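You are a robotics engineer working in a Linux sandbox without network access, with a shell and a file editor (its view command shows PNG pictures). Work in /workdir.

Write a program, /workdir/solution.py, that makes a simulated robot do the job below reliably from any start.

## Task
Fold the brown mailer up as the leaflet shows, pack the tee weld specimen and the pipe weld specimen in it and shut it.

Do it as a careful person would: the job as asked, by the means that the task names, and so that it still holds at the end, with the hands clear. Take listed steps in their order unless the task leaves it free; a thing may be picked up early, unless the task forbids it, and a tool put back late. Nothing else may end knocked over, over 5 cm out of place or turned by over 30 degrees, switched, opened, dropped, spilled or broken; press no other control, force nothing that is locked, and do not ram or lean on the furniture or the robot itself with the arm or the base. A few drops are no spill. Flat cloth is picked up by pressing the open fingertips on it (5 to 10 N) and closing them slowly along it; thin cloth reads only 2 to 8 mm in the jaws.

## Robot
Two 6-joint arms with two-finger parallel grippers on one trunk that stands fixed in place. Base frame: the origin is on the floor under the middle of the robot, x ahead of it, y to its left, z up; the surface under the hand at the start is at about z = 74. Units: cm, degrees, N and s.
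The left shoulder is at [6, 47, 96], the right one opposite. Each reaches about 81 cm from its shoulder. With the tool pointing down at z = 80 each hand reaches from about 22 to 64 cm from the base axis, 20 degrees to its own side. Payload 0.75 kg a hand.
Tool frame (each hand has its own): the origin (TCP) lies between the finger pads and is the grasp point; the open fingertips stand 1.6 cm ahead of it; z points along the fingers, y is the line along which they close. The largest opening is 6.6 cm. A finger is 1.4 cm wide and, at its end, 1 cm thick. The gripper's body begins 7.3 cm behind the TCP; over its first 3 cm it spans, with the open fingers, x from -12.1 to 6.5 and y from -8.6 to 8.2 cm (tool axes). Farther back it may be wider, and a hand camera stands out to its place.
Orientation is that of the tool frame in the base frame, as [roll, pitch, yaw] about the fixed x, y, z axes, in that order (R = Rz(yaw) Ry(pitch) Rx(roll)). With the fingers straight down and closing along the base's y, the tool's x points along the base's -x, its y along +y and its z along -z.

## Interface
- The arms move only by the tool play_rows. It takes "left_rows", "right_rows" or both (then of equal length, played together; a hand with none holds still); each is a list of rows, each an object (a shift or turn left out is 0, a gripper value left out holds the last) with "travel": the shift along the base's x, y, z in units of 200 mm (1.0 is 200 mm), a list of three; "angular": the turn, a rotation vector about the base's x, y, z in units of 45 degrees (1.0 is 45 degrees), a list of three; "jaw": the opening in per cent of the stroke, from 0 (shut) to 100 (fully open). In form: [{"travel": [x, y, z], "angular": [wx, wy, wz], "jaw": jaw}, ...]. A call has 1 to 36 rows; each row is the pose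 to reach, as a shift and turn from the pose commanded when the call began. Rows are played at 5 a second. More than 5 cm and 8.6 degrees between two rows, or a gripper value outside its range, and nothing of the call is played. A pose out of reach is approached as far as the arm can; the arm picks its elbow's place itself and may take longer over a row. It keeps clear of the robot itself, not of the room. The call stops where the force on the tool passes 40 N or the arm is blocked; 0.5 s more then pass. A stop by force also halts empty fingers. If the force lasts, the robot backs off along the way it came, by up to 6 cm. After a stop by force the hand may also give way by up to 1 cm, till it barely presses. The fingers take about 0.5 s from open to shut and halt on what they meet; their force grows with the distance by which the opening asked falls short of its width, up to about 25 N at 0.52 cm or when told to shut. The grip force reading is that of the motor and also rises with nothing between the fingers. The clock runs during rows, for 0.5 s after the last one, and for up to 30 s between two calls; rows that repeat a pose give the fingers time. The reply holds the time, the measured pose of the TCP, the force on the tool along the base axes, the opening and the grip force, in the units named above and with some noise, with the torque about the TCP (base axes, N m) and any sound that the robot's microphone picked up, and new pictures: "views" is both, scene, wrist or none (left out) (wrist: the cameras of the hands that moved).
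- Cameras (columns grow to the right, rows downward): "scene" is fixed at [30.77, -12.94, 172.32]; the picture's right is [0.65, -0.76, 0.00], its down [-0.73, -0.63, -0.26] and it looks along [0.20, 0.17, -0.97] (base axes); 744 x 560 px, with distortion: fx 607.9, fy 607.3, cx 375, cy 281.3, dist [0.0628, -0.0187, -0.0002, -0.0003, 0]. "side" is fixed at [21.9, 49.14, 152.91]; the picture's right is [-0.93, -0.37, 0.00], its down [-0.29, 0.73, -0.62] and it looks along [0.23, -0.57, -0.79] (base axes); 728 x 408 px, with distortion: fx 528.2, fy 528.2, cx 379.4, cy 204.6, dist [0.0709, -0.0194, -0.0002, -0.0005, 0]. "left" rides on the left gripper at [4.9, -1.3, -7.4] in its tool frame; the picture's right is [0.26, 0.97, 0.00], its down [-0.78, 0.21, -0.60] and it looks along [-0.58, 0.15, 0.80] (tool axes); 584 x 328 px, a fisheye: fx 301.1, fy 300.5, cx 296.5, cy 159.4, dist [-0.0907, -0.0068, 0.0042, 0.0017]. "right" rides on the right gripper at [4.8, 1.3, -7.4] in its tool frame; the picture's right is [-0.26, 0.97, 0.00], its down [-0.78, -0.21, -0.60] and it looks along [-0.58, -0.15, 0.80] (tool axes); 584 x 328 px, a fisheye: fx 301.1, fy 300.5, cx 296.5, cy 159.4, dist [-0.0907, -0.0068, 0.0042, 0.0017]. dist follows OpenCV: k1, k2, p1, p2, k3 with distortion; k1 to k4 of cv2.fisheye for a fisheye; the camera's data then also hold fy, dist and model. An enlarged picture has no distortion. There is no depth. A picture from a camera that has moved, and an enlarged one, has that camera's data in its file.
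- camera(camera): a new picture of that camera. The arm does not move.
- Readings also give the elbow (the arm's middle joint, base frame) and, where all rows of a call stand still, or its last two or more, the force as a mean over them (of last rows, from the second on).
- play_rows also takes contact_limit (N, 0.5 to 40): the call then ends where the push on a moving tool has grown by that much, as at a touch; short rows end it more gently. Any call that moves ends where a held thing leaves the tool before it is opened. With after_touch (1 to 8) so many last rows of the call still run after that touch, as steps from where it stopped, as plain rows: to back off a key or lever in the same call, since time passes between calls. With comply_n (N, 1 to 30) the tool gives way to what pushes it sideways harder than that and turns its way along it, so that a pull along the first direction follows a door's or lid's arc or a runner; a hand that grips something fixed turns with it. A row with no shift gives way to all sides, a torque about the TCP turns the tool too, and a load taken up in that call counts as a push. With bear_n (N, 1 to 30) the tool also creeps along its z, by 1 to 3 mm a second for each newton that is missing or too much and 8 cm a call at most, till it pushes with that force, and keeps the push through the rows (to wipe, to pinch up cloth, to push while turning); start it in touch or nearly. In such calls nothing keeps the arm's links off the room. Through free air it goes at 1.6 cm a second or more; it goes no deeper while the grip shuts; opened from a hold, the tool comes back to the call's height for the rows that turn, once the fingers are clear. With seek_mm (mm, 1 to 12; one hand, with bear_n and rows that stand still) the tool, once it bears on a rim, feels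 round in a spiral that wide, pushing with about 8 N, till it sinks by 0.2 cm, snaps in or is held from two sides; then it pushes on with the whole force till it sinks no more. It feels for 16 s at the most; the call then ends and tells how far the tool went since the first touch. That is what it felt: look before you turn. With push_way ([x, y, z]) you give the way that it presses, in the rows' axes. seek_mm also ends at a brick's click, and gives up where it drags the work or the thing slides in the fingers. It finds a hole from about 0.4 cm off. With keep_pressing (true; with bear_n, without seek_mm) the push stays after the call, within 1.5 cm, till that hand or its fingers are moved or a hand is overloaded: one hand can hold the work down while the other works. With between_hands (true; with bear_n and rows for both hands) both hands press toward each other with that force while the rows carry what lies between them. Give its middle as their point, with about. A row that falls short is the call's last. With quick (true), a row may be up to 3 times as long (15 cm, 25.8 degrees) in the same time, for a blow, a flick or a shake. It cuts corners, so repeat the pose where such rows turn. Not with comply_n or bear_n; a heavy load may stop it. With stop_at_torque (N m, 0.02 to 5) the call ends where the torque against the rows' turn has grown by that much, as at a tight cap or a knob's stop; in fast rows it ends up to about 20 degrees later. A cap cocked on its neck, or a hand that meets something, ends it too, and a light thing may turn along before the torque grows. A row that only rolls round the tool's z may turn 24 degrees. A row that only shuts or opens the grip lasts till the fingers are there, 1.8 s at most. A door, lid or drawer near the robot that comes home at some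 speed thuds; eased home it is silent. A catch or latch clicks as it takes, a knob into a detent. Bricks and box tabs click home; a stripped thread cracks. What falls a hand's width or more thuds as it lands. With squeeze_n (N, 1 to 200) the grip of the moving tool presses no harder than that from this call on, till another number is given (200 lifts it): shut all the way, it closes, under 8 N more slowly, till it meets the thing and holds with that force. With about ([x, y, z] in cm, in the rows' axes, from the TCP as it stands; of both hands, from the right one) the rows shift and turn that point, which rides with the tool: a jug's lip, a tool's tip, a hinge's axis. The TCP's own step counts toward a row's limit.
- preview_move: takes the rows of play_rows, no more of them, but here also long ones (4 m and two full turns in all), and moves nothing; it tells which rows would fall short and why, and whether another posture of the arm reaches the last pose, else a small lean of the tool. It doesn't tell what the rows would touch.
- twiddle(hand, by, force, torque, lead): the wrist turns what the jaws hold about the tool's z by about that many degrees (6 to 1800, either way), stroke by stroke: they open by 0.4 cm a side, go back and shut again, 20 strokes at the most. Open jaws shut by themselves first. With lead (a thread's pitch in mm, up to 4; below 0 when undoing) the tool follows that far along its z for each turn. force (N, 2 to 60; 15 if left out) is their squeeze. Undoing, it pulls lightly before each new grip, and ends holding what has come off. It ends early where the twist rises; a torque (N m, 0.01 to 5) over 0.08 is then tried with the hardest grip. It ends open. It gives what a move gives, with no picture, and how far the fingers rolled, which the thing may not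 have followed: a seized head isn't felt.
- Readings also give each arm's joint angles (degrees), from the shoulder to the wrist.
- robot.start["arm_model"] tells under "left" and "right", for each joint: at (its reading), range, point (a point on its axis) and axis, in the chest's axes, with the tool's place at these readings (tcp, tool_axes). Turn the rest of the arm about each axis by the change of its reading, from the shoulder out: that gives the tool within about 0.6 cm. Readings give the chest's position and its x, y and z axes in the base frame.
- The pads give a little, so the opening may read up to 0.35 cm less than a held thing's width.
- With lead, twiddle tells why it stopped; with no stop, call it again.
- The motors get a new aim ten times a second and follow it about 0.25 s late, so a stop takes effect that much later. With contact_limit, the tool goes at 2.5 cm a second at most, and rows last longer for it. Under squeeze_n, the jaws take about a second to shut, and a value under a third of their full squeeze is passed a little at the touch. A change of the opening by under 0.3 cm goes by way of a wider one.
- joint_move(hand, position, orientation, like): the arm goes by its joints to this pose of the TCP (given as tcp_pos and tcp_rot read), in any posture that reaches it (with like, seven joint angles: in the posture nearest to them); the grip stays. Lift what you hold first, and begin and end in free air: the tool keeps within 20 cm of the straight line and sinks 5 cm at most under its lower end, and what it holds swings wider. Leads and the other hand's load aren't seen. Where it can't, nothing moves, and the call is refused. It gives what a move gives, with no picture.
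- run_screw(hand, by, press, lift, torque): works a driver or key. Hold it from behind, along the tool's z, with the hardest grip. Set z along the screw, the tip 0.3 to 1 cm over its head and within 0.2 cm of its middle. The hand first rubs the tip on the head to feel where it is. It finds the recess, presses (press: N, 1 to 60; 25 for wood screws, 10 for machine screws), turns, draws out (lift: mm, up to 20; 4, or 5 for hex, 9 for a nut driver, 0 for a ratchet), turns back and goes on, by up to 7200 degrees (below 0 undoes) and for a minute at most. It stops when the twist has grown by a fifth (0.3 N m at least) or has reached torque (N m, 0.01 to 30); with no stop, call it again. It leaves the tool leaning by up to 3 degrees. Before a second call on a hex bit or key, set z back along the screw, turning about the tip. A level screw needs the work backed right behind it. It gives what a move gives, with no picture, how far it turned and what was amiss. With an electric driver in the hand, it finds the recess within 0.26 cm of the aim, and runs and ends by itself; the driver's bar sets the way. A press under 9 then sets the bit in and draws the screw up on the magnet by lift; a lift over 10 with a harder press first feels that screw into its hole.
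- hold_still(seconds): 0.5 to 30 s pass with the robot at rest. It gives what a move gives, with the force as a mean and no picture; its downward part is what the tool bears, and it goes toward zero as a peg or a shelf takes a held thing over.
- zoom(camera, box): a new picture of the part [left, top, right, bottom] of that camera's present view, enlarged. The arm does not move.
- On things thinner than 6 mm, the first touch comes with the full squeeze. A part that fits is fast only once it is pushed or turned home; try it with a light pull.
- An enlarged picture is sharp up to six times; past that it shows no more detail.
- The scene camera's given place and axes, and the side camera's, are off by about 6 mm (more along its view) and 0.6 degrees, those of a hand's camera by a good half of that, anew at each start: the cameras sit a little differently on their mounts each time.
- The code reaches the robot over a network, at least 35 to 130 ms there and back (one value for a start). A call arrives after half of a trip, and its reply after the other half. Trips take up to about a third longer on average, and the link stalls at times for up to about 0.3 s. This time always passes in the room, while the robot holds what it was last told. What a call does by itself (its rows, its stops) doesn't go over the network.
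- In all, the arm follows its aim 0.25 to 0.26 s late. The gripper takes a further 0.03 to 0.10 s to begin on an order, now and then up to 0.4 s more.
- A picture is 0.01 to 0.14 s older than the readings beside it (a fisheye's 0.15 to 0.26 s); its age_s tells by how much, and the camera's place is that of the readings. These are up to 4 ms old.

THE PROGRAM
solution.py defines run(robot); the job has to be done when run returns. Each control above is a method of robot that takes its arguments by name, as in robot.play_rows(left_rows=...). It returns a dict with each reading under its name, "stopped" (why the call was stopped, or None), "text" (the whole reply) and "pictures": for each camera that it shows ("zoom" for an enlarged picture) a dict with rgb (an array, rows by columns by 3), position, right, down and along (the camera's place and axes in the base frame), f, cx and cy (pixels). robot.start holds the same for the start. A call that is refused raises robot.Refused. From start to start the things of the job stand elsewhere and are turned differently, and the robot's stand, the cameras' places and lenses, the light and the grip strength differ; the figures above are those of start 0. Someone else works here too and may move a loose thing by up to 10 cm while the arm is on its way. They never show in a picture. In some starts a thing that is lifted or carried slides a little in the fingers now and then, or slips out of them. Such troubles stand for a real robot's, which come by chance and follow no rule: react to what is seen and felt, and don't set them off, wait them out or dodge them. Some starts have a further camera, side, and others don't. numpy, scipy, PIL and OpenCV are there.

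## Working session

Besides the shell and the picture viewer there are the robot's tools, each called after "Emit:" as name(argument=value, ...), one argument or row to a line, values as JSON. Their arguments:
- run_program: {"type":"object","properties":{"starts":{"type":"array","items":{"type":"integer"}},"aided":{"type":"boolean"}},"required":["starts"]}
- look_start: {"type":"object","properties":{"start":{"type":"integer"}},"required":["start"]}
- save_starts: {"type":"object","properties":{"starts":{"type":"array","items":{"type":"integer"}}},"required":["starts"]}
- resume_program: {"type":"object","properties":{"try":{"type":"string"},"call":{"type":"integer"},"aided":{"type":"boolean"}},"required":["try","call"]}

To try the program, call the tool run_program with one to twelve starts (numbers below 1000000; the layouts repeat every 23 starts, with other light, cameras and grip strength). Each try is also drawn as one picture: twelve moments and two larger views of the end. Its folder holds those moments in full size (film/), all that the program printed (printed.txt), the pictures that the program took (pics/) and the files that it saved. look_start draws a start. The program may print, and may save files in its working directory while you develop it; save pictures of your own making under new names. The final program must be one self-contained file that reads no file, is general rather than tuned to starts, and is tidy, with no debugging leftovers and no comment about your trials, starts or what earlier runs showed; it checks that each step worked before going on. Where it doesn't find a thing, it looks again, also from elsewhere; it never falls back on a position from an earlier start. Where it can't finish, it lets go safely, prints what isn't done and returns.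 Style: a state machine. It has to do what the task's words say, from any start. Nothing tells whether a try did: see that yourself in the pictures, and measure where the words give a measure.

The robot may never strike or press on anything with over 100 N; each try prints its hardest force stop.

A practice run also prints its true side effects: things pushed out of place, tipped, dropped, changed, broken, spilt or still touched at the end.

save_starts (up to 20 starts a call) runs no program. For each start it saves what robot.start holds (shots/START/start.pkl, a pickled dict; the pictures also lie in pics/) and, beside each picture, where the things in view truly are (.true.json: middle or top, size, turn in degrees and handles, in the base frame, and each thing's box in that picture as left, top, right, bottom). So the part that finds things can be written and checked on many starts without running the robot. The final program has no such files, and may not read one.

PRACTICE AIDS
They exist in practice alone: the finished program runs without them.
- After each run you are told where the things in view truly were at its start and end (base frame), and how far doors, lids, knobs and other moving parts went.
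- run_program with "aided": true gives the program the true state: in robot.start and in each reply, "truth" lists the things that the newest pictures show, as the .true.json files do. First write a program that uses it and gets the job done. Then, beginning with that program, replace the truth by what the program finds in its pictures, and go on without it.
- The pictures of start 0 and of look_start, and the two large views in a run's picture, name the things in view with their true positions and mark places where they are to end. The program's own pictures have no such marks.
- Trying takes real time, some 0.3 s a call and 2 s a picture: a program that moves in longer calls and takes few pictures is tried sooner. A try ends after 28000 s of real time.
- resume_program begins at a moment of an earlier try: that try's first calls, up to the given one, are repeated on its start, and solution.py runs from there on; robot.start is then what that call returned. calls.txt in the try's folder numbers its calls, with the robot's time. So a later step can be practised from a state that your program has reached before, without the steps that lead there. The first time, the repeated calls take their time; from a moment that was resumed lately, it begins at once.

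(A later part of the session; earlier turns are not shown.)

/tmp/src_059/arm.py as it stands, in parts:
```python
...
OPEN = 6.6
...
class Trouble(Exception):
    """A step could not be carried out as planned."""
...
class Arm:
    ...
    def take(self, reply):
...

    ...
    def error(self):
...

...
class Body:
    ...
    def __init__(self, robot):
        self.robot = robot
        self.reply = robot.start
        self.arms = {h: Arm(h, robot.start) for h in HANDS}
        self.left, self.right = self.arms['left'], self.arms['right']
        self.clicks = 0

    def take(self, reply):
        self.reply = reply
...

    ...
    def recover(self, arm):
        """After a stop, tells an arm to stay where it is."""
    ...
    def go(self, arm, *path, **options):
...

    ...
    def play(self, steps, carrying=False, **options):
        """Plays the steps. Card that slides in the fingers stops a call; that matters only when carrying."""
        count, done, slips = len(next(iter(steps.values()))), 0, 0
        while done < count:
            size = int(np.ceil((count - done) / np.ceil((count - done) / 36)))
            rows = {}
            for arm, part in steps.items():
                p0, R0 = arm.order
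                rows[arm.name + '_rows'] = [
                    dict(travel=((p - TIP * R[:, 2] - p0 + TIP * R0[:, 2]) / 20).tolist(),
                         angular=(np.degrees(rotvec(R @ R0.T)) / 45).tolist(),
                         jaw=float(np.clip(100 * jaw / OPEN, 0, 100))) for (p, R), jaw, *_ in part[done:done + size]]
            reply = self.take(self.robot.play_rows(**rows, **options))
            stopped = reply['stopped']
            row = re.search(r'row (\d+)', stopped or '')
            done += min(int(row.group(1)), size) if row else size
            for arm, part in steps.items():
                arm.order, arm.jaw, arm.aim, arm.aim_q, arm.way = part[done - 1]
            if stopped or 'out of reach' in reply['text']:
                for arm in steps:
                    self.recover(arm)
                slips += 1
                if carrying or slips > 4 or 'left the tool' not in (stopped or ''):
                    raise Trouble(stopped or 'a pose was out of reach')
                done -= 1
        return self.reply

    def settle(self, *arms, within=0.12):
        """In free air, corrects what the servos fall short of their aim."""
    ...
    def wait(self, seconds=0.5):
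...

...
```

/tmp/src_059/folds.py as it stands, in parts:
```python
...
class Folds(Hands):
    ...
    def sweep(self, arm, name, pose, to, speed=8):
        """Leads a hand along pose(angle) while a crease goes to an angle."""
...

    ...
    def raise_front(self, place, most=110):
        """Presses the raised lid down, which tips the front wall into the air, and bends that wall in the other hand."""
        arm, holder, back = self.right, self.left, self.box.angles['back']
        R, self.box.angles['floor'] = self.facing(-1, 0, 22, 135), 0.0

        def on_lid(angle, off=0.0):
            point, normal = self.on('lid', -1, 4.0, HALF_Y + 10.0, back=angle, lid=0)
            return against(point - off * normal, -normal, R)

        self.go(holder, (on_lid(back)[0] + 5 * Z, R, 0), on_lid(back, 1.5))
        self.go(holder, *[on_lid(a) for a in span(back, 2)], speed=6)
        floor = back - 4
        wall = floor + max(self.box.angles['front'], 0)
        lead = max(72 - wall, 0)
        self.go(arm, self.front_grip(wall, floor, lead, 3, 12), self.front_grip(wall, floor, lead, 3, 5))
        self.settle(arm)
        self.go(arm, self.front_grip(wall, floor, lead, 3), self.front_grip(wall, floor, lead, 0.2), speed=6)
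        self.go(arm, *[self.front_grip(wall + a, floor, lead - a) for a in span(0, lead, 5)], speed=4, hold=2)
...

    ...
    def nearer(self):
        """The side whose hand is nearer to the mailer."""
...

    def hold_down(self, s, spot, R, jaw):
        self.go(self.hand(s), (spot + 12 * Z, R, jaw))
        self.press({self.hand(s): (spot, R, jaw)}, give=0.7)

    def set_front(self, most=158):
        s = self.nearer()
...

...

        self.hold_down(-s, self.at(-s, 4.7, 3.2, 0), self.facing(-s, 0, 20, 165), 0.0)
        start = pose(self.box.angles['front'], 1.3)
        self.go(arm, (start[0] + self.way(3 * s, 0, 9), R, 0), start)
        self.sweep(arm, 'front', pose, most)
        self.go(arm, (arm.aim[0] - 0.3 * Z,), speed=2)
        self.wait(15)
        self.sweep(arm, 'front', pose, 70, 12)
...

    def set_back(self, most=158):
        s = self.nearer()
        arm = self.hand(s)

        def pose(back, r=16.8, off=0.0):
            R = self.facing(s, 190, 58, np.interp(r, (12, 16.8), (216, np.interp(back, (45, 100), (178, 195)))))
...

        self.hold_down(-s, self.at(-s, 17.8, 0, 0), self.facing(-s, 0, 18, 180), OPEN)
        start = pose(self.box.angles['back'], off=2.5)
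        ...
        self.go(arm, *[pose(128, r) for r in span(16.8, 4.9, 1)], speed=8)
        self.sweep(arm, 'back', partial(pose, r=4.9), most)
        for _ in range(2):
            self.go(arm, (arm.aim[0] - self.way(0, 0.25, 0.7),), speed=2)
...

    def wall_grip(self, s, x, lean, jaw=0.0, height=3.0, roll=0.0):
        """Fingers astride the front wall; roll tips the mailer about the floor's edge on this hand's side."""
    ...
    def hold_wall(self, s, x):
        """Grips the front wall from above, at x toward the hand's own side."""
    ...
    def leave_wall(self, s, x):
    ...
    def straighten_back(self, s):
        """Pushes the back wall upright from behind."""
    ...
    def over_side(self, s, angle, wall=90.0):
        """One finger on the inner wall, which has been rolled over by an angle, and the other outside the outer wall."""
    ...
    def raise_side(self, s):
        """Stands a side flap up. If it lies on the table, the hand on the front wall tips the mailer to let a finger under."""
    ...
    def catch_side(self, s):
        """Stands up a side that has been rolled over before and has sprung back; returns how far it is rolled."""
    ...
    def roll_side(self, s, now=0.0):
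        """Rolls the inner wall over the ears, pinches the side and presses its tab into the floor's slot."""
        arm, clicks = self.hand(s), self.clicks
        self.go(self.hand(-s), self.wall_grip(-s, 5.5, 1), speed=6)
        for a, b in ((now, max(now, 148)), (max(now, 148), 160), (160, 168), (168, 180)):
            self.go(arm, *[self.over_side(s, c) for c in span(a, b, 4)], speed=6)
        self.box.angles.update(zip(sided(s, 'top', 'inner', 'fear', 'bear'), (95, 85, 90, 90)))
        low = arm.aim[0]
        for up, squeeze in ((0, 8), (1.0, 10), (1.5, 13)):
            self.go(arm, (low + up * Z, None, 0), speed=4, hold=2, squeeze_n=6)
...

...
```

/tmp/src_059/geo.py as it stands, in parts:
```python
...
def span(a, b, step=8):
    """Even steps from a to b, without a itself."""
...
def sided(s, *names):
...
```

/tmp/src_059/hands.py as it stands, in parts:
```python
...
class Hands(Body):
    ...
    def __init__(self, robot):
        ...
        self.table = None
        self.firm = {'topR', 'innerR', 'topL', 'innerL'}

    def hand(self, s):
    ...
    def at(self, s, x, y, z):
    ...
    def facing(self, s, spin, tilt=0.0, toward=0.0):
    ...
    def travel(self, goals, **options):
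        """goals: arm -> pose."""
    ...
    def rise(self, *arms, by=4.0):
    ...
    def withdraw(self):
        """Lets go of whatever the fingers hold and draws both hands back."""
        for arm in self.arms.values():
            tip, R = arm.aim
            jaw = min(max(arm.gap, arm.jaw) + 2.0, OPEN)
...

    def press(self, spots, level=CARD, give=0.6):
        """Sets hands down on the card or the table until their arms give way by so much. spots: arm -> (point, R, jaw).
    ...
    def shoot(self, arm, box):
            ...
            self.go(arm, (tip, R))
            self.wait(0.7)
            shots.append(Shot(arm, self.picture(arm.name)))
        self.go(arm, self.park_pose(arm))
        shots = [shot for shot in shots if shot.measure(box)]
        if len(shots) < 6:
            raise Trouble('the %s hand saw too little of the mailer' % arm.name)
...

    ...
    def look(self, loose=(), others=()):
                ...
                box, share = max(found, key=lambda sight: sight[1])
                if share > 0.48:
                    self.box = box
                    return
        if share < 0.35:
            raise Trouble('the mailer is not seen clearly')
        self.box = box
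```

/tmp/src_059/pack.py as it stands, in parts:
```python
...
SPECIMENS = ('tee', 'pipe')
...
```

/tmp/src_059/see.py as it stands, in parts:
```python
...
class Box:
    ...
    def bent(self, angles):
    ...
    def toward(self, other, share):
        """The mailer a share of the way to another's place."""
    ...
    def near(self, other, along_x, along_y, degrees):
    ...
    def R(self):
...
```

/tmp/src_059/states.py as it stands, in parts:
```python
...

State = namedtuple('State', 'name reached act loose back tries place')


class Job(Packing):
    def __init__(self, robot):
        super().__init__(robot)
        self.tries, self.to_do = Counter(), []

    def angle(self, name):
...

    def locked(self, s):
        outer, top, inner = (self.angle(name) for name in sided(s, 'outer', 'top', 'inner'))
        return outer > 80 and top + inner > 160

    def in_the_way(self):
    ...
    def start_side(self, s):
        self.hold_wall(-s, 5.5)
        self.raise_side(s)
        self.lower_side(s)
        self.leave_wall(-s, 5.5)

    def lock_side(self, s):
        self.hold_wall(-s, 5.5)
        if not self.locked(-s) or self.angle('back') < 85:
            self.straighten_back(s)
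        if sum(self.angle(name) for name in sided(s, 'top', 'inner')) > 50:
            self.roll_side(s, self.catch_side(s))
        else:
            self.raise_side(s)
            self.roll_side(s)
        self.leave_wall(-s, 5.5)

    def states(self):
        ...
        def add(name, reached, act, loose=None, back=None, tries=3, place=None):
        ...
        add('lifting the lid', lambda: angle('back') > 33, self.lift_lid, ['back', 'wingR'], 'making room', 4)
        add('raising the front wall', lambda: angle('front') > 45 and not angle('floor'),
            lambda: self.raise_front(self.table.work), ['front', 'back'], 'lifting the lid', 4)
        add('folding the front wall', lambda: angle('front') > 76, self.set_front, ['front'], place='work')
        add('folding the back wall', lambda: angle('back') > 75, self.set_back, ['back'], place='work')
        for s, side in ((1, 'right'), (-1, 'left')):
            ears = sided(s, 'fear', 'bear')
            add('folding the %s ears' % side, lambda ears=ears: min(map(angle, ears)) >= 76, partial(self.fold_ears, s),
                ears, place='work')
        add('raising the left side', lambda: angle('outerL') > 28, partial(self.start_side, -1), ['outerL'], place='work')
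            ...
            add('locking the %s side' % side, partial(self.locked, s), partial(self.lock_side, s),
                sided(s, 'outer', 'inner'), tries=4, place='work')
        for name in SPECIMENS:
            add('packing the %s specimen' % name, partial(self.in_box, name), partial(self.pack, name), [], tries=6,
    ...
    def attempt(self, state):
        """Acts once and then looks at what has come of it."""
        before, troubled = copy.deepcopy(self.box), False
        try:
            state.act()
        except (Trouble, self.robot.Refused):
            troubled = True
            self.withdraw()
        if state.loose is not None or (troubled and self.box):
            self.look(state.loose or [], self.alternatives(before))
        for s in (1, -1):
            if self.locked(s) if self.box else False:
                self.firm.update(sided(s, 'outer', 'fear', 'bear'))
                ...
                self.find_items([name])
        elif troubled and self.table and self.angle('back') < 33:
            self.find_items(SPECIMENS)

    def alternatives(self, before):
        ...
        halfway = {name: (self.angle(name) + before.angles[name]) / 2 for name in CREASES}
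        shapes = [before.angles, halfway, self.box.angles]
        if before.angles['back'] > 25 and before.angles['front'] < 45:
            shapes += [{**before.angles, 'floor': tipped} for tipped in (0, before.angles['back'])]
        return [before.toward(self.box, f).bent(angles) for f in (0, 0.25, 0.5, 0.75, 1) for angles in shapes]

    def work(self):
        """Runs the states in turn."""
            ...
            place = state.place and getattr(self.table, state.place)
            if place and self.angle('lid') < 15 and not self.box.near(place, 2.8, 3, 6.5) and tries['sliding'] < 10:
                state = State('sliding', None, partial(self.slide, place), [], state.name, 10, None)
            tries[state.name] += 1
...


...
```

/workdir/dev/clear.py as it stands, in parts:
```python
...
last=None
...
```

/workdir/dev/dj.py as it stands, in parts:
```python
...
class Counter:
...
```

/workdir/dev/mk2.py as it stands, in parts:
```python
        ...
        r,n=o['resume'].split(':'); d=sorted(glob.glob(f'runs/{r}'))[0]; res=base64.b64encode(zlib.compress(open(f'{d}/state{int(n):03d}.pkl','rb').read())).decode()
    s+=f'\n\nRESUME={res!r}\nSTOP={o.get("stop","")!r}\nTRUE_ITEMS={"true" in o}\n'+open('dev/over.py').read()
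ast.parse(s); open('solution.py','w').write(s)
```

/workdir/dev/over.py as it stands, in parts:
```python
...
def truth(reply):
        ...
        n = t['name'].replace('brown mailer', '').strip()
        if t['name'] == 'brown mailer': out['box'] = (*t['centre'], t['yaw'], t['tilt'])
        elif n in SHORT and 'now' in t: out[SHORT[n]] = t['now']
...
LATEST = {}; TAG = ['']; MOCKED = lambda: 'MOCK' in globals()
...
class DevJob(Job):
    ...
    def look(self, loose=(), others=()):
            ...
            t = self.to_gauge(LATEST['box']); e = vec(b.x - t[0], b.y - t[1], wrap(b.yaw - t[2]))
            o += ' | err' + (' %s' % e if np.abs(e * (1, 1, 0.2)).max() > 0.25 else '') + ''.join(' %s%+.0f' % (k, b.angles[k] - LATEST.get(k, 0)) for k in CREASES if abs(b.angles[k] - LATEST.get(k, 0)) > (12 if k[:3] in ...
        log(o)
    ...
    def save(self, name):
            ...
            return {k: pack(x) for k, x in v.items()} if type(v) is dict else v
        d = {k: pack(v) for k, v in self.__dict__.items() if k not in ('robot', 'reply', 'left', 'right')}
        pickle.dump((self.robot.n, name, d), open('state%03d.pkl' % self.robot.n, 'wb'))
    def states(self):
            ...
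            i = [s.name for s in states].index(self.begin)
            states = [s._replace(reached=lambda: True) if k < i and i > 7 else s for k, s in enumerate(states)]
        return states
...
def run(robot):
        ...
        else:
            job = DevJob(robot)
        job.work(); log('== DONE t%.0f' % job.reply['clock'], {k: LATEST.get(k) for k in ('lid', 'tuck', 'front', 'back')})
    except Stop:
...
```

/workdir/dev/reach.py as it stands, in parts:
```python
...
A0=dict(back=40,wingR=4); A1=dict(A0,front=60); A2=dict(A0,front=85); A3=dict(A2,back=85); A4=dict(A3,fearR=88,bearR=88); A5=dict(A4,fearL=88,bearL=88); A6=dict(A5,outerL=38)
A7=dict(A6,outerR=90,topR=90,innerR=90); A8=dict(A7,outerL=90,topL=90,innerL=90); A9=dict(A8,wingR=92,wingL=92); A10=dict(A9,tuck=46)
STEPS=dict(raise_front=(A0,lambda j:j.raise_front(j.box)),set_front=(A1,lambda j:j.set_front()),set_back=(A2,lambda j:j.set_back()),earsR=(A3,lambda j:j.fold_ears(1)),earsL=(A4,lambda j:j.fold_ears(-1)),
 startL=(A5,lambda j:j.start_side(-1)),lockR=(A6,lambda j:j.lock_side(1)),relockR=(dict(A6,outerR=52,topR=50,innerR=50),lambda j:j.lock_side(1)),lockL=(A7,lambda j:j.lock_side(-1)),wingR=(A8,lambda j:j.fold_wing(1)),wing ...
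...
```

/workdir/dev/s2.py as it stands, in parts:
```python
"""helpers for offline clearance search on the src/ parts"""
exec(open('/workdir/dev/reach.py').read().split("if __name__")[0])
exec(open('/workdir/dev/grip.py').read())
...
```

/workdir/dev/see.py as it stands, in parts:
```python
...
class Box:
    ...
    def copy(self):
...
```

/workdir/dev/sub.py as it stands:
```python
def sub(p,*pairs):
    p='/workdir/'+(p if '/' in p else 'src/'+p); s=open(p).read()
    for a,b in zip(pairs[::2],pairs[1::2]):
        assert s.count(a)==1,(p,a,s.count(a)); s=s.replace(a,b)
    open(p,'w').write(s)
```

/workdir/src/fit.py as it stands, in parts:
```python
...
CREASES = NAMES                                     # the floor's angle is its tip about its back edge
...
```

```bash
cd /workdir && python3 - <<'E'
exec(open('dev/sub.py').read())
sub('arm.py',
"""        self.clicks = 0
""","""        self.clicks = 0
        self.moved = []                             # the arms that moved last
""",
"""        count, done, slips = len(next(iter(steps.values()))), 0, 0
""","""        count, done, slips, self.moved = len(next(iter(steps.values()))), 0, 0, list(steps)
""",
"""                for arm in steps:
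                    self.recover(arm)
                slips += 1
                if carrying or slips > 4 or 'left the tool' not in (stopped or ''):
                    raise Trouble(stopped or 'a pose was out of reach')
                done -= 1
""","""                slid = 'left the tool' in (stopped or '')
                for arm in steps if slid else self.arms.values():
                    self.recover(arm)
                slips += 1
                if carrying or slips > 4 or not slid:
                    raise Trouble(stopped or 'a pose was out of reach')
                done -= 1
""")
sub('hands.py',
"self.firm = {'topR', 'innerR', 'topL', 'innerL'}","self.firm = {'floor', 'topR', 'innerR', 'topL', 'innerL'}",
'''        """Lets go of whatever the fingers hold and draws both hands back."""
        for arm in self.arms.values():
''','''        """Lets go of whatever the fingers hold and draws both hands back, the one that steadies the mailer last."""
        for arm in sorted(self.arms.values(), key=lambda arm: arm not in self.moved):
''',
"""            self.wait(0.7)
            views = [Shot""","""            self.wait(0.7)
            for arm in self.arms.values():
                if np.linalg.norm(arm.error()) > 0.8:
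                    self.recover(arm)
            views = [Shot""",
"""                if share > 0.48:
                    self.box = box
                    return
        if share < 0.35:
            raise Trouble('the mailer is not seen clearly')
        self.box = box""","""                if share > 0.48:
                    break
            if share > 0.48:
                break
        if share < 0.35:
            raise Trouble('the mailer is not seen clearly')
        self.box = box if box.angles['floor'] > 5 else box.bent({'floor': 0.0})""")
sub('folds.py',
"""    def hold_down(self, s, spot, R, jaw):
        self.go(self.hand(s), (spot + 12 * Z, R, jaw))
        self.press({self.hand(s): (spot, R, jaw)}, give=0.7)
""","""    def hold_down(self, s, spot, R, jaw, give):
        self.go(self.hand(s), (spot + 12 * Z, R, jaw))
        self.press({self.hand(s): (spot, R, jaw)}, give=give)
""",
"self.facing(-s, 0, 20, 165), 0.0)","self.facing(-s, 0, 20, 165), 0.0, 0.7)",
"self.facing(-s, 0, 18, 180), OPEN)","self.facing(-s, 0, 18, 180), OPEN, 1.1)",
"""        self.sweep(arm, 'front', pose, most)
        self.go(arm, (arm.aim[0] - 0.3 * Z,), speed=2)
""","""        self.sweep(arm, 'front', pose, 132)
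        self.sweep(arm, 'front', pose, most, 0.8)
        self.go(arm, (arm.aim[0] - 0.3 * Z,), speed=1)
""",
"""        self.sweep(arm, 'back', partial(pose, r=4.9), most)
""","""        self.sweep(arm, 'back', partial(pose, r=4.9), most, 2)
""",
'''        """Rolls the inner wall over the ears, pinches the side and presses its tab into the floor's slot."""
        arm, clicks = self.hand(s), self.clicks
        self.go(self.hand(-s), self.wall_grip(-s, 5.5, 1), speed=6)
        for a, b in ((now, max(now, 148)), (max(now, 148), 160), (160, 168), (168, 180)):
            self.go(arm, *[self.over_side(s, c) for c in span(a, b, 4)], speed=6)
        self.box.angles.update(zip(sided(s, 'top', 'inner', 'fear', 'bear'), (95, 85, 90, 90)))
        low = arm.aim[0]
''','''        """Rolls the inner wall over the ears."""
        self.go(self.hand(-s), self.wall_grip(-s, 5.5, 1), speed=6)
        for a, b in ((now, max(now, 148)), (max(now, 148), 160), (160, 168), (168, 180)):
            self.go(self.hand(s), *[self.over_side(s, c) for c in span(a, b, 4)], speed=6)
        self.box.angles.update(zip(sided(s, 'top', 'inner', 'fear', 'bear'), (95, 85, 90, 90)))

    def straddle_side(self, s):
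        """Sets the fingers astride a side that stays rolled by itself."""
        arm, (tip, R, jaw) = self.hand(s), self.over_side(s, 180)
        self.go(self.hand(-s), self.wall_grip(-s, 5.5, 1), speed=6)
        self.travel({arm: (tip - 8 * R[:, 2], R, 3.0)})
        self.settle(arm)
        self.go(arm, (tip,), (tip, R, jaw), speed=6)

    def press_side(self, s):
        """Pinches the rolled side and presses it down until its tab clicks into the floor's slot."""
        arm, clicks = self.hand(s), self.clicks
        low = arm.aim[0]
''')
sub('states.py',
"self.tries, self.to_do = Counter(), []","self.tries, self.to_do, self.clicked = Counter(), [], set()",
"""    def locked(self, s):
        outer, top, inner = (self.angle(name) for name in sided(s, 'outer', 'top', 'inner'))
        return outer > 80 and top + inner > 160
""","""    def upright(self, wall):
        \"\"\"A wall that leans out lifts its ears against the rolled sides, so it gets a second fold first.\"\"\"
        return self.angle(wall) > (84.5 if self.tries['folding the %s wall' % wall] < 2 else 75) and not self.angle('floor')

    def rolled(self, s):
        outer, top, inner = (self.angle(name) for name in sided(s, 'outer', 'top', 'inner'))
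        return outer > 80 and top + inner > 160

    def locked(self, s):
        return self.rolled(s) and (s in self.clicked or self.tries['locking the %s side' % SIDE[s]] > 3)
""",
"""        self.hold_wall(-s, 5.5)
        if not self.locked(-s) or self.angle('back') < 85:
            self.straighten_back(s)
        if sum(self.angle(name) for name in sided(s, 'top', 'inner')) > 50:
            self.roll_side(s, self.catch_side(s))
        else:
            self.raise_side(s)
            self.roll_side(s)
        self.leave_wall(-s, 5.5)
""","""        self.hold_wall(-s, 5.5)
        if not self.rolled(-s) or self.rolled(s) or self.angle('back') < 85:
            self.straighten_back(s)
        clicks = self.clicks
        if self.rolled(s):
            self.straddle_side(s)
        elif sum(self.angle(name) for name in sided(s, 'top', 'inner')) > 50:
            self.roll_side(s, self.catch_side(s))
        else:
            self.raise_side(s)
            self.roll_side(s)
        self.press_side(s, clicks)
        if self.clicks > clicks:
            self.clicked.add(s)
        self.leave_wall(-s, 5.5)
""",
"""lambda: self.raise_front(self.table.work), ['front', 'back'], 'lifting the lid', 4)
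        add('folding the front wall', lambda: angle('front') > 76, self.set_front, ['front'], place='work')
        add('folding the back wall', lambda: angle('back') > 75, self.set_back, ['back'], place='work')
        for s, side in ((1, 'right'), (-1, 'left')):
""","""lambda: self.raise_front(self.table.work), ['floor', 'front', 'back'], 'lifting the lid', 5)
        for wall, act in (('front', self.set_front), ('back', self.set_back)):
            add('folding the %s wall' % wall, partial(self.upright, wall), act, ['floor', wall], 'raising the front wall', 4, 'work')
        for s, side in SIDE.items():
""",
"""                ears, place='work')""","""                ears, tries=4, place='work')""",
"""        for s, side in ((1, 'right'), (-1, 'left')):
            add('locking""","""        for s, side in SIDE.items():
            add('locking""",
"tries=4, place='work')\n        for name in SPECIMENS","tries=5, place='work')\n        for name in SPECIMENS",
"""        for s, side in ((1, 'right'), (-1, 'left')):
            wing""","""        for s, side in SIDE.items():
            wing""",
"if self.locked(s) if self.box else False:","if self.box and self.rolled(s):",
"""        shapes = [before.angles, halfway, self.box.angles]
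        if before.angles['back'] > 25 and before.angles['front'] < 45:
            shapes += [{**before.angles, 'floor': tipped} for tipped in (0, before.angles['back'])]
        return [before.toward(self.box, f).bent(angles) for f in (0, 0.25, 0.5, 0.75, 1) for angles in shapes]
""","""        return [before.toward(self.box, f).bent(angles) for f in (0, 0.25, 0.5, 0.75, 1)
                for angles in (before.angles, halfway, self.box.angles)]
""",
"""            if place and self.angle('lid') < 15 and not self.box.near(place, 2.8, 3, 6.5) and tries['sliding'] < 10:
""","""            play = (1.5, 2, 3) if self.troubled else (2.8, 3, 6.5)
            if place and self.angle('lid') < 15 and not self.box.near(place, *play) and tries['sliding'] < 10:
""",
"""        before, troubled = copy.deepcopy(self.box), False
""","""        before, self.troubled = copy.deepcopy(self.box), False
""",
"            troubled = True\n","            self.troubled = True\n",
"(troubled and self.box)","(self.troubled and self.box)",
"elif troubled and","elif self.troubled and",
"""Counter(), [], set()
""","""Counter(), [], set()
        self.troubled = False                       # whether the last attempt was cut short
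""",
"""'name reached act loose back tries place')
""","""'name reached act loose back tries place')
SIDE = {1: 'right', -1: 'left'}
""")
sub('folds.py',"""    def press_side(self, s):""","""    def press_side(self, s, clicks):""","""        arm, clicks = self.hand(s), self.clicks
        low = arm.aim[0]
""","""        arm = self.hand(s)
        low = arm.aim[0]
""")
sub('dev/reach.py',"STEPS=dict(","STEPS=dict(retip=(dict(A0,front=77),lambda j:j.raise_front(j.box)),reback=(A3,lambda j:j.set_back()),refront=(A2,lambda j:j.set_front()),repress=(A7,lambda j:j.lock_side(1)),repressL=(A8,lambda j:j.lock_side(-1)),")
E
python3 dev/reach.py retip reback refront repress repressL; python3 dev/cl.py retip reback refront repress repressL; cat src/pack.py src/room.py; cat dev/mock.py | head -80
```

```text
retip          4  -20    4   12   15    8  -20 | right hand cannot reach [41.  -4.3 93.9] | raise_front:1411 r j3=25
reback         8    7    7    9    9   12   -1 | set_back:1474 r j2=70 | set_back:1474 r j2=60
refront       25   20   19   25   25   22   25 | hold_down:1433 l j2=49 | hold_down:1433 l j2=44
repress        9    2    7   14    9   12    0 | straighten_back:1539 r j2=68 | straighten_back:1539 r j2=60
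repressL       9    7    2    9   14    0   12 | straighten_back:1539 l j2=68 | straighten_back:1539 l j2=60
retip (np.float64(12.197222517322558), 'raise_front:1411 r j3=34')
    raise_front:1407 l -1.2 rai/tuck(1.0); raise_front:1411 r -0.8 bul/other(1.0); raise_front:1413 r -1.1 bul/other(0.1); raise_front:1414 r -0.5 bul/other(1.0); raise_front:1415 l -2.7 rai/other(0.2); raise_front:1416 r -0.1 tip/front(0.9); raise_front:1418 r 0.1 roo/front(1.0); raise_front:1419 r 0.1 roo/front(0.1); raise_front:1421 r -0.1 tip/front(0.6)
reback (np.float64(9.994325842346882), 'set_back:1474 r j2=59')
    set_back:1468 r 0.6 tip/tuck(0.9); set_back:1469 r 0.6 tip/lid(0.4); set_back:1470 r 0.6 tip/back(0.9); set_back:1472 r -0.1 tip/back(1.0); set_back:1474 r -0.2 rai/wingR(1.0); set_back:1476 r 0.7 tip/bearR(0.1)
refront (np.float64(25.8864800327992), 'hold_down:1433 l j2=43')
    hold_down:1433 l 0.3 rai/fearL(1.0); set_front:1448 r 0.6 tip/front(1.0); set_front:1449 r 0.6 tip/front(0.1); set_front:1450 r 0.4 tip/front(1.0); set_front:1452 r 0.8 tip/front(0.1)
repress (np.float64(10.069698095827185), 'straighten_back:1539 r j2=58')
    hold_wall:1491 l 0.1 roo/front(1.0); hold_wall:1492 l 0.0 roo/front(0.5); straighten_back:1541 r 0.3 tip/back(1.0); straddle_side:1614 l 0.1 roo/front(0.5); straddle_side:1617 r 0.1 roo/outerR(1.0); press_side:1624 r -0.4 roo/outerR(0.3); press_side:1625 r -0.4 roo/outerR(1.0); press_side:1626 r -0.4 roo/outerR(0.2); press_side:1629 r 0.2 roo/outerR(0.1)
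repressL (np.float64(10.037981190124931), 'straighten_back:1539 l j2=58')
    hold_wall:1491 r 0.1 roo/front(1.0); hold_wall:1492 r 0.0 roo/front(0.5); straighten_back:1541 l 0.3 tip/back(1.0); straddle_side:1614 r 0.1 roo/front(0.5); straddle_side:1617 l 0.1 roo/outerL(1.0); press_side:1624 l -0.4 roo/outerL(0.3); press_side:1625 l -0.4 roo/outerL(1.0); press_side:1626 l -0.4 roo/outerL(0.2); press_side:1629 l 0.2 roo/outerL(0.1)


# ---------------------------------------------------------------- handling the specimens

SPECIMENS = ('tee', 'pipe')
LEAN = 16


class Packing(Folds):

    def __init__(self, robot):
        super().__init__(robot)
        self.items = {}

    def on_floor(self, item):
        x, y, _ = np.abs(self.box.local(item.place))
        return x < 8 and y < 4.5

    def in_box(self, name):
        return self.on_floor(self.items[name])

    def hand_view(self, arm):
        self.wait(0.7)
        return Shot(arm, self.picture(arm.name)).view

    def look_inside(self, arm):
        """Looks for the specimens on the mailer's floor; returns the names of those that lie there."""
        self.travel({arm: (self.at(1, 0, -3, 10), self.box.R @ tool(270, 26, 90), OPEN)})
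        view = self.hand_view(arm)
        found = [find_item(view, name, self.box.origin, 8, True) for name in SPECIMENS]
        found = {item.name: item for item in found if item.merit > 0 and self.on_floor(item)}
        self.items.update(found)
        return list(found)

    def find_items(self, names):
        """Looks for specimens with the scene camera, moving the arms aside to one place after another."""
        missing = list(names)
        for which in range(len(PARKING)):
            self.travel({arm: self.park_pose(arm, which) for arm in self.arms.values()})
            last = [self.items[name].place for name in missing if name in self.items]
            for middle in last + [vec(48, -27, TABLE), vec(48, 27, TABLE)]:
                view = self.overhead(middle, 30)
                for on_card in (False, True)[:1 + (which > 0)]:
                    for item in [find_item(view, name, middle, 36, on_card) for name in missing]:
                        if item.merit > 0:
                            self.items[item.name] = item
                            missing.remove(item.name)
                if not missing:
                    return
        raise Trouble('the %s specimen was not found' % missing[0])

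    def close_look(self, arm, item):
        view = self.hand_view(arm)
        for radius, on_card in ((4, False), (12, False), (12, True)):
            seen = find_item(view, item.name, item.place, radius, on_card)
            if seen.merit > -0.05:
                return seen
        return None

    def grip_for(self, item):
        """The best way to take a specimen: the arm, its pose, its tilt and the width to be held."""
        others = [other.place + Z for other in self.items.values() if other.name != item.name]
        leaflet = self.table.leaflet[gaps(self.table.leaflet, [item.place]) < 22]
        leaflet = [p + vec(0.5 * h - 3.5, 0, h) for p in leaflet[::3] for h in (2, 8, 14)]
        for arm in sorted(self.arms.values(), key=lambda arm: arm.side * (self.box.y - item.y)):
            points, ways = np.vstack([self.obstacles(arm), *others, *leaflet]), []
            for tilt in (LEAN, 0, -16, 32, -32, 42):
                for point, spin, width in item.grips():
                    R = tool(spin, tilt, spin + 180)
                    tip = point + (0.1 + clearance(R, 0)) * Z + 0.5 * R[:, 2] * (1, 1, 0)
                    qs = [arm.solve(tip + h * Z, R, HOME, 6) for h in (0, 9)]
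                    if all(q is not None and q[4] > 20 for q in qs):
                        room = min(room_around(tip + h * Z, R, OPEN, points) for h in (0, 4.5, 9))
                        worth = 40 * min(room, 2) - abs(tilt - LEAN) - 2 * width - 0.1 * abs(qs[0][5] + 120 * arm.side)
                        ways.append((worth, arm, tip, R, tilt, width))
            if ways:
                return max(ways, key=lambda way: way[0])[1:]
        raise Trouble('the %s specimen is out of reach' % item.name)

    def hover(self, name):
        """Brings a hand over a specimen, looking at it on the way down; returns the grip, or None if it has moved."""
        item = self.items[name]
        arm, tip, R, tilt, width = self.grip_for(item)
        self.travel({arm: (tip + 9 * Z, R, OPEN)})
        for _ in range(2):
            seen = self.close_look(arm, item)
            self.items[name] = seen or item
            if not seen or np.linalg.norm(seen.place - item.place) > 1.5 or abs(wrap(seen.yaw - item.yaw)) > 12:
                self.go(arm, (vec(*arm.aim[0][:2], tip[2] + 9),), speed=10)
                return None
            turn = rot(Z, wrap(seen.yaw - item.yaw))
            item, tip, R = seen, seen.place + turn @ (tip - item.place), turn @ R
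            self.go(arm, (tip + 4 * Z, R), speed=10)
        self.settle(arm)
        return arm, tip, R, tilt, width

    def pick(self, name):
        """Takes a specimen off the table."""
        grip = self.hover(name) or self.hover(name) or self.hover(name)
        if not grip:
            raise Trouble('the %s specimen is not where it was seen' % name)
        arm, tip, R, tilt, width = grip
        self.go(arm, (tip,), speed=5)
        self.go(arm, (None, None, 0), speed=8, hold=3, squeeze_n=200)
        if not width - 0.7 < arm.gap < width + 0.9:
            raise Trouble('the %s specimen is not in the fingers' % name)
        self.go(arm, (tip + 3 * Z,), speed=6, carrying=True)
        return arm, tip, R, tilt

    def stow(self, name):
        """Sets a specimen down at the nearest free spot that is in easy reach."""
        arm, tip, R, _ = self.pick(name)
        item, spots = self.items[name], self.table.bare
        reach = gaps(spots, arm.points[1:2])
        room = np.minimum(gaps(spots, self.table.in_use(self.box)) - 7, gaps(spots, self.table.leaflet) - 12)
        room = np.minimum(room, gaps(spots, self.table.barred) - 4)
        room = np.minimum(room, gaps(spots, [other.place for other in self.items.values() if other is not item]) - 10)
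        cost = 10 * np.maximum(-room, 0) + 10 * np.maximum(np.abs(reach - 45) - 7, 0) + gaps(spots, [item.place])
        for spot in spots[np.argsort(cost)[:40]]:
            for yaw in (0, 30, -30, 60, -60):
                there = spot + rot(Z, yaw) @ (tip - item.place), rot(Z, yaw) @ R
                if all(arm.solve(there[0] + h * Z, there[1], margin=6) is not None for h in (0, 8)):
                    self.go(arm, (there[0] + 3 * Z, there[1]), (there[0] + 0.2 * Z,), speed=8, carrying=True)
                    self.items[name] = Item(name, *spot[:2], item.yaw + yaw)
                    self.go(arm, (None, None, OPEN), speed=6, hold=1)
                    self.rise(arm, by=8)
                    self.travel({arm: self.park_pose(arm)})
                    return
        self.go(arm, (tip,), speed=6)
        raise Trouble('there is no spot for the %s specimen' % name)

    def pack(self, name):
        """Lays a specimen on the mailer's floor, beside the other one."""
        arm, _, _, tilt = self.pick(name)
        packed = [self.box.local(self.items[other].place)[0] for other in SPECIMENS if other != name and self.in_box(other)]
        s = -np.sign(packed[0]) if packed else -arm.side
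        R = self.box.R @ tool(270, LEAN, 90)
        tip = self.at(s, 3.2, 0.2, CARD + 0.2 + clearance(R, 0) + 2.3 * sind(abs(LEAN - tilt)))
        self.go(arm, (arm.aim[0] + 4.5 * Z,), speed=8, carrying=True)
        self.travel({arm: (tip + self.way(0, -1.5, 7.5), R)}, carrying=True)
        self.settle(arm)
        self.go(arm, (tip + self.way(0, -0.5, 3),), (tip,), speed=6, carrying=True)
        self.go(arm, (None, None, min(arm.gap + 1.2, OPEN)), speed=4, hold=2)
        self.go(arm, (tip + self.way(0, -2, 9),), speed=10)
        self.look_inside(arm)


# ---------------------------------------------------------------- room to move in

def gripper_blocks(jaw):
    """The gripper as blocks in its own axes, from the tip: their middles and half sizes."""
    half = jaw / 2
    bounds = np.array([(-0.9, 0.9, half + 1.2, -3.2, 0), (-1.8, 1.8, half + 2.2, -6, -3.2), (-2.8, 2.8, half + 3.2, -8.9, -6),
                       (-2.8, 2.8, 8.6, -11.5, -8.9), (-3.6, 6.5, 2.6, -11.5, -8.9), (-12.1, 0, 2.4, -15, -8.9),
                       (-3.5, 3.5, 3.5, -24, -11.5)])
    low, high = np.c_[bounds[:, 0], -bounds[:, 2], bounds[:, 3]], bounds[:, [1, 2, 4]]
    return (low + high) / 2, (high - low) / 2


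LATTICE = np.array([(x, y, z) for x in (-1, 0, 1) for y in np.linspace(-1, 1, 5) for z in (-1, 0, 1)])


def gripper_points(tip, R, jaw):
    middles, halves = gripper_blocks(jaw)
    return tip + (middles[:, None] + halves[:, None] * LATTICE).reshape(-1, 3) @ R.T


def room_around(tip, R, jaw, points):
    """The gripper's distance from the points, from the robot's trunk and, but for its fingers, from the table."""
    middles, halves = gripper_blocks(jaw)
    own = gripper_points(tip, R, jaw)
    room = min(own[2 * len(LATTICE):, 2].min() - TABLE, np.maximum(own[:, 0] - 16, own[:, 2] - 83).min() - 1.5)
    local = (points - tip) @ R
    local = local[np.abs(local - (0, 0, -10)).max(1) < 20]
    return min(room, (np.abs(local[:, None] - middles) - halves).max(2).min(initial=9))


def face_points(outline, spacing=1.5):
    grid = np.mgrid[-21:22:spacing, -12:27:spacing, 0:1].reshape(3, -1).T
    return np.r_[grid[within(outline, grid)], edge_points(outline, 1.0)[0]]


FACES = {name: face_points(panel[3]) for name, panel in PANELS.items()}


def card_points(box):
    places = placements(box.angles)
    return box.world(np.concatenate([FACES[name] @ R.T + t for name, (R, t) in places.items()]))


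def clearance(R, jaw):
    """How far the lowest corner of the fingers lies under their middle."""
    return abs(R[2, 1]) * (1.0 + jaw / 2) + abs(R[2, 0]) * 0.7


def against(point, normal, R):
    """The pose in which the shut fingers' end touches a face at a point."""
    n = np.abs(normal @ R)
    return point + normal * (0.7 * n[0] + n[1] + CARD / 2), R, 0.0
"""Kinematic stand-in: python3 dev/mock.py START  (runs solution.py in w/mock)"""
import sys,os,pickle,json,copy
WD='/workdir/w/mock'+(sys.argv[1] if len(sys.argv)>2 else ''); os.makedirs(WD,exist_ok=True); os.chdir(WD)
G={'__name__':'sol'}; exec(compile(open('/workdir/solution.py').read(),'solution.py','exec'),G); globals().update({k:v for k,v in G.items() if not k.startswith('__')})
class Refused(Exception): pass
class Mock:
    Refused=Refused
    def __init__(s,st):
        s.start=pickle.load(open(f'/workdir/shots/{st}/start.pkl','rb')); s.t=0; s.n=0; s.np=0
        s.things=json.load(open(f'/workdir/shots/{st}/pics/000_scene.true.json'))['things']; s.start['truth']=s.things
        t=[t for t in s.things if t['name']=='brown mailer'][0]; s.box=Box(*t['centre'][:2],t['yaw'])
        s.a={h:Arm(h,s.start) for h in HANDS}; s.cmd={h:a.read for h,a in s.a.items()}; s.q={h:a.q.copy() for h,a in s.a.items()}; s.jaw={h:6.6 for h in HANDS}
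        s.mount={}
        for h,a in s.a.items():
            v=View(s.start['pictures'][h]); p,R=a.read; s.mount[h]=((v.position-p)@R,R.T@v.axes)
        s.trace=[]; s.boxes={}
    def reply(s,text='click'):
        r=dict(stopped=None,text=text,clock=s.t,pictures={},truth=s.things); s.n+=1
        for h,a in s.a.items():
            p,R=a.chain(s.q[h])[:2]; p[2]=max(p[2],74.0+1.0*abs(R[2,1])*(1+s.jaw[h]/2)+0.7*abs(R[2,0]))
            r.update({h+'_tcp_pos':list(p-1.6*R[:,2]),h+'_tcp_rot':list(Rotation.from_matrix(R).as_euler('xyz',degrees=True)),h+'_joint angles':list(np.insert(s.q[h],2,0)),h+'_finger_gap':max(s.jaw[h],getattr(s,'width',0.3)),h+'_ft_force':[0,0,0],h+'_gripper_force':0})
        return r
    def joint_move(s,hand,position,orientation,like=None):
        R=from_euler(orientation); p=vec(*position)+1.6*R[:,2]; q=s.a[hand].solve(p,R,vec(*like)[JOINTS],0)
        assert q is not None; s.q[hand]=q; s.cmd[hand]=(p,R); s.t+=2; return s.reply()
    def play_rows(s,left_rows=None,right_rows=None,views=None,**k):
        json.dumps([left_rows,right_rows,k]); out={}
        for h,rows in (('left',left_rows),('right',right_rows)):
            if rows is None: continue
            assert 1<=len(rows)<=36; p0,R0=s.cmd[h]; p0=p0-1.6*R0[:,2]; pl,Rl=p0,R0; out[h]=[]
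            for r in rows:
                p=p0+20*vec(*r['travel']); R=rot_of(np.radians(45*vec(*r['angular'])))@R0
                assert np.linalg.norm(p-pl)<=5 and np.degrees(np.linalg.norm(rotvec(R@Rl.T)))<=8.6,'row too long'; pl,Rl=p,R
                q=s.a[h].solve(p+1.6*R[:,2],R,s.q[h],0); assert q is not None,('reach',h,p); s.q[h]=q; s.jaw[h]=r['jaw']*.066; s.cmd[h]=(p+1.6*R[:,2],R); out[h].append((*s.cmd[h],s.jaw[h],q))
        assert len({len(v) for v in out.values()})==1
        n=len(next(iter(out.values())))
        for i in range(n): s.trace.append({h:out[h][i] if h in out else (*s.cmd[h],s.jaw[h],s.q[h]) for h in HANDS}|{'tag':G.get('TAG',[''])[0],'call':s.n+1})
        s.t+=0.5+0.2*n; r=s.reply()
        if views in('wrist','both'): r['pictures']={h:s.pic(h) for h in out}
        return r
    def hold_still(s,seconds): s.t+=seconds; return s.reply()
    def pic(s,cam,box=None):
        p=dict(s.start['pictures'][cam]); s.np+=1
        if cam in HANDS:
            t,R=s.a[cam].chain(s.q[cam])[:2]; ax=R@s.mount[cam][1]; p.update(position=t+R@s.mount[cam][0],right=ax[:,0],down=ax[:,1],along=ax[:,2])
        if box is not None:
            k=744/(box[2]-box[0]); p=dict(p,f=p['f']*k,fy=None,cx=(p['cx']-box[0])*k,cy=(p['cy']-box[1])*k,dist=None,model=None,rgb=np.zeros((int((box[3]-box[1])*k),744,3),np.uint8))
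        v=View(p); im=np.full_like(p['rgb'],200); pl=placements(s.box.angles)
        for n in NAMES:
            P=s.box.world(edge_points(PANELS[n][3],0.1)[0]@pl[n][0].T+pl[n][1]); cv2.fillPoly(im,[np.round(np.clip(v.project(P),-3e3,3e3)*16).astype(np.int32)],(190,150,100),cv2.LINE_AA,4)
        p['rgb']=im; return p
    def camera(s,camera): s.n+=1; return dict(pictures={camera:s.pic(camera)},text='',truth=s.things)
    def zoom(s,camera,box): s.n+=1; return dict(pictures={'zoom':s.pic(camera,box)},text='',truth=s.things)
G['Arm'].order_for=lambda self,q,way: self.chain(q-self.offset)[:2]
m=Mock(int(sys.argv[1])); G['MOCK']=m; G['run'](m); print('calls',m.n,'pictures',m.np,'time',round(m.t))
if len(sys.argv)<3 or sys.argv[2]=='c': exec(open('/workdir/dev/clear.py').read())
if os.environ.get('ELBOW'):
    cal={}
    for l in open('log.txt'):
        mm=re.match(r'  (\S+) #(\d+)',l)
        if mm: cal[int(mm.group(2))]=mm.group(1)
    worst={}
    for f in m.trace:
        for h in HANDS:
            k=(f['tag'],cal.get(f['call'],'?'),h); worst[k]=min(worst.get(k,99),f[h][3][1])
    print([(k,round(v)) for k,v in worst.items() if v<float(os.environ['ELBOW'])])
```

```bash
cd /workdir && python3 - <<'E'
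exec(open('dev/sub.py').read())
sub('folds.py',"""        R, self.box.angles['floor'] = self.facing(-1, 0, 22, 135), 0.0
""","""        R = self.facing(-1, 0, 22, 135)
""",
"""    def set_front(self, most=158):""",'''    def level_floor(self):
        """Presses on a side flap to set down a mailer that rests tipped toward its lid."""
        s = self.nearer()
        self.hold_down(s, self.at(s, 17.5, -1, 0), self.facing(s, 0, 18, 180), 0.0, 0.3)
        self.box.angles['floor'] = 0.0
        self.rise(self.hand(s), by=12)

    def set_front(self, most=158):''')
sub('states.py',"""        add('raising the front wall',""","""        add('setting the floor down', lambda: not angle('floor'), self.level_floor, ['floor'], tries=5)
        add('raising the front wall',""",
"['floor', 'front', 'back'], 'lifting the lid', 5)","['floor', 'front', 'back'], 'lifting the lid', 4)",
"['floor', wall], 'raising the front wall', 4, 'work')","['floor', wall], 'setting the floor down', 4, 'work')")
sub('dev/reach.py',"retip=(dict(A0,front=77),lambda j:j.raise_front(j.box))","retip=(dict(A0,front=77,floor=30),lambda j:j.level_floor())")
sub('dev/mk2.py',"TRUE_ITEMS={\"true\" in o}","SYNC={o.get(\"sync\",\"\")!r}")
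sub('dev/over.py',"""        else:
            job = DevJob(robot)""","""            job.__dict__.setdefault('moved', []); job.__dict__.setdefault('troubled', False); job.__dict__.setdefault('clicked', set()); job.firm.add('floor')
            if SYNC:
                job.take(robot.start); job.withdraw() if [job.recover(a) for a in job.arms.values()] else 0; job.look(SYNC.split(','))
        else:
            job = DevJob(robot)""","if k < i and i > 7 else","if k < i and i > 8 else")
E
python3 dev/reach.py retip; POSE='(40.7,-0.6,-84)' python3 dev/cl.py retip; python3 dev/mk2.py 'stop=folding the right ears' resume=059_start60:189 sync=floor,front
```

```text
retip         38   38   38   40   40   39   35 | hold_down:1433 r j2=34 | hold_down:1433 r j2=30
retip (np.float64(32.42394023463003), 'hold_down:1433 r j2=36')
    hold_down:1433 r 0.1 tip/innerR(0.5)
```

Emit:
resume_program(
  try="059_start60",
  call=203,
  aided=true,
)

```text
start 60: the program ran to its end; ended at 370 s after 9 calls; force stops 1, the hardest at 40 N; side effects: none; picture: runs/062_start60/film.png
truly, at the start (base frame, cm): brown mailer middle [36.5, -0.2, 74.1], turned -88.0 degrees; tee weld specimen middle [54.1, -17.2, 74.8], turned -37.0 degrees; brown mailer inside top [36.9, -0.2, 74.3], turned -88.0 degrees; pipe weld specimen middle [53.1, 17.1, 74.8], turned 166.0 degrees; brown mailer right front ear middle [29.0, -11.7, 74.1], turned to -0.0 degrees (shut 90.0, open 0.0); brown mailer right outer wall middle [37.0, -12.5, 74.1], turned to -0.0 degrees (shut 90.0, open 0.0); brown mailer right wall top middle [37.1, -15.7, 74.1], turned to -0.0 degrees (shut 90.0, open 0.0); brown mailer right inner wall middle [37.3, -18.9, 74.1], turned to -0.0 degrees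 (shut 90.0, open 0.0); brown mailer right back ear middle [44.9, -11.1, 74.1], turned to 0.0 degrees (shut 90.0, open 0.0); brown mailer front wall middle [28.5, -0.5, 74.1], turned to -0.0 degrees (shut 90.0, open 0.0); brown mailer back wall middle [44.6, 0.2, 74.1], turned to -0.0 degrees (shut 90.0, open 0.0); brown mailer right lid wing middle [53.0, -9.9, 74.1], turned to 0.0 degrees (shut 90.0, open 0.0); brown mailer lid middle [52.6, 0.5, 74.1], turned to -0.0 degrees (shut 90.0, open 0.0); brown mailer left front ear middle [28.1, 10.8, 74.1], turned to -0.0 degrees (shut 90.0, open 0.0); brown mailer left outer wall middle [36.0, 12.1, 74.1], turned to -0.0 degrees (shut 90.0, open 0.0); brown mailer left back ear middle [44.0, 11.4, 74.1], turned to 0.0 degrees (shut 90.0, open 0.0)
truly, at the end (base frame, cm): brown mailer middle [40.9, 0.1, 77.3], turned -82.0 degrees; tee weld specimen middle [49.6, -22.4, 74.8], turned -36.0 degrees; brown mailer inside top [41.3, 0.1, 77.2], turned -82.0 degrees; pipe weld specimen middle [48.7, 21.6, 74.8], turned 166.0 degrees; brown mailer right front ear middle [39.2, -11.5, 83.0], turned to -1.3 degrees (shut 90.0, open 0.0); brown mailer left front ear middle [36.3, 10.8, 83.0], turned to -1.2 degrees (shut 90.0, open 0.0); brown mailer left inner wall middle [38.4, 18.7, 77.3], turned to -0.1 degrees (shut 90.0, open 0.0); brown mailer left wall top middle [38.8, 15.5, 77.3], turned to 0.3 degrees (shut 90.0, open 0.0); brown mailer right inner wall middle [43.3, -18.6, 77.3], turned to -0.0 degrees (shut 90.0, open 0.0); brown mailer right wall top middle [42.9, -15.4, 77.3], turned to 0.4 degrees (shut 90.0, open 0.0); brown mailer left outer wall middle [39.2, 12.2, 77.3], turned to 0.0 degrees (shut 90.0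, open 0.0); brown mailer right outer wall middle [42.5, -12.1, 77.3], turned to 0.0 degrees (shut 90.0, open 0.0); brown mailer front wall middle [37.8, -0.3, 83.1], turned to 75.1 degrees (shut 90.0, open 0.0); brown mailer left back ear middle [46.3, 12.1, 74.2], turned to 0.6 degrees (shut 90.0, open 0.0); brown mailer right back ear middle [49.2, -10.2, 74.2], turned to 0.0 degrees (shut 90.0, open 0.0); brown mailer left lid wing middle [54.4, 12.3, 74.2], turned to 0.6 degrees (shut 90.0, open 0.0)
truly, parts that move: brown mailer right front ear turns from 90 (shut) to 0 (open) degrees: -0 at the start, -7.2 to -0 on the way, -1.3 at the end; brown mailer right outer wall turns from 90 (shut) to 0 (open) degrees: -0 at the start, -0 to 0.6 on the way, 0 at the end; brown mailer right wall top turns from 90 (shut) to 0 (open) degrees: -0 at the start, -0 to 0.5 on the way, 0.4 at the end; brown mailer right inner wall turns from 90 (shut) to 0 (open) degrees: -0 at the start, -0 to -0 on the way, -0 at the end; brown mailer right back ear turns from 90 (shut) to 0 (open) degrees: 0 at the start, 0 to 0 on the way, 0 at the end; brown mailer front wall turns from 90 (shut) to 0 (open) degrees: -0 at the start, -0 to 137.9 on the way, 75.1 at the end; brown mailer back wall turns from 90 (shut) to 0 (open) degrees: -0 at the start, -0 to 39.5 on the way, 36.6 at the end; brown mailer right lid wing turns from 90 (shut) to 0 (open) degrees: 0 at the start, 0 to 4 on the way, 4 at the end
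```

```bash
cd /workdir && cat runs/062_start60/log.txt | sed 's/ t[0-9]* / /' | cut -c1-170
```

```text
  withdraw #192 l[-24.3 -5.2 30.] e[0.2 0. 0.4] g6.4 | box(40.9 0.1 77.3 -82 37) tee(49.6 -22.4 74.8 -36 0) pipe(48.7 21.6 74.8 166 0) front=75 back=37 wingR=4
  withdraw #193 r[25.2 -5.5 28.3] e[-0. 0. 0.1] g6.6 |
  look.travel #194 r[21.9 -4.3 19.5] e[-0.1 0.1 0.5] g6.6 l[-21.9 -4.5 19.3] e[0.1 0.1 0.3] g6.4 |
LOOK #198 q[0.71] (40.5 -0.7 -83) floor=37 front=75 | err [-1.06 -0.21 -0.7 ] floor+37
== CRASH Traceback (most recent call last):
  File "solution.py", line 2237, in run
    job.work(); log('== DONE t%.0f' % job.reply['clock'], {k: LATEST.get(k) for k in ('lid', 'tuck', 'front', 'back')})
    ~~~~~~~~^^
  File "solution.py", line 2046, in work
    self.attempt(state)
    ~~~~~~~~~~~~^^^^^^^
  File "solution.py", line 2196, in attempt
    TAG[0] = state.name; self.save(state.name)
                         ~~~~~~~~~^^^^^^^^^^^^
  File "solution.py", line 2209, in save
    pickle.dump((self.robot.n, name, d), open('state%03d.pkl' % self.robot.n, 'wb'))
    ~~~~~~~~~~~^^^^^^^^^^^^^^^^^^^^^^^^^^^^^^^^^^^^^^^^^^^^^^^^^^^^^^^^^^^^^^^^^^^^^
_pickle.PicklingError: Can't pickle <class '<run_path>.Arm'>: import of module '<run_path>' failed
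```

```bash
cd /workdir && python3 - <<'E'
exec(open('dev/sub.py').read())
sub('dev/over.py',"('robot', 'reply', 'left', 'right')","('robot', 'reply', 'left', 'right', 'moved')",
"out['box'] = (*t['centre'], t['yaw'], t['tilt'])","out['box'] = (*t['centre'], t['yaw'], t['tilt'])",
"for k in CREASES if abs(b.angles[k] - LATEST","for k in CREASES[1:] if abs(b.angles[k] - LATEST")
E
python3 dev/mk2.py 'stop=folding the right ears' resume=059_start60:189 sync=floor,front
```

```text
(no output)
```

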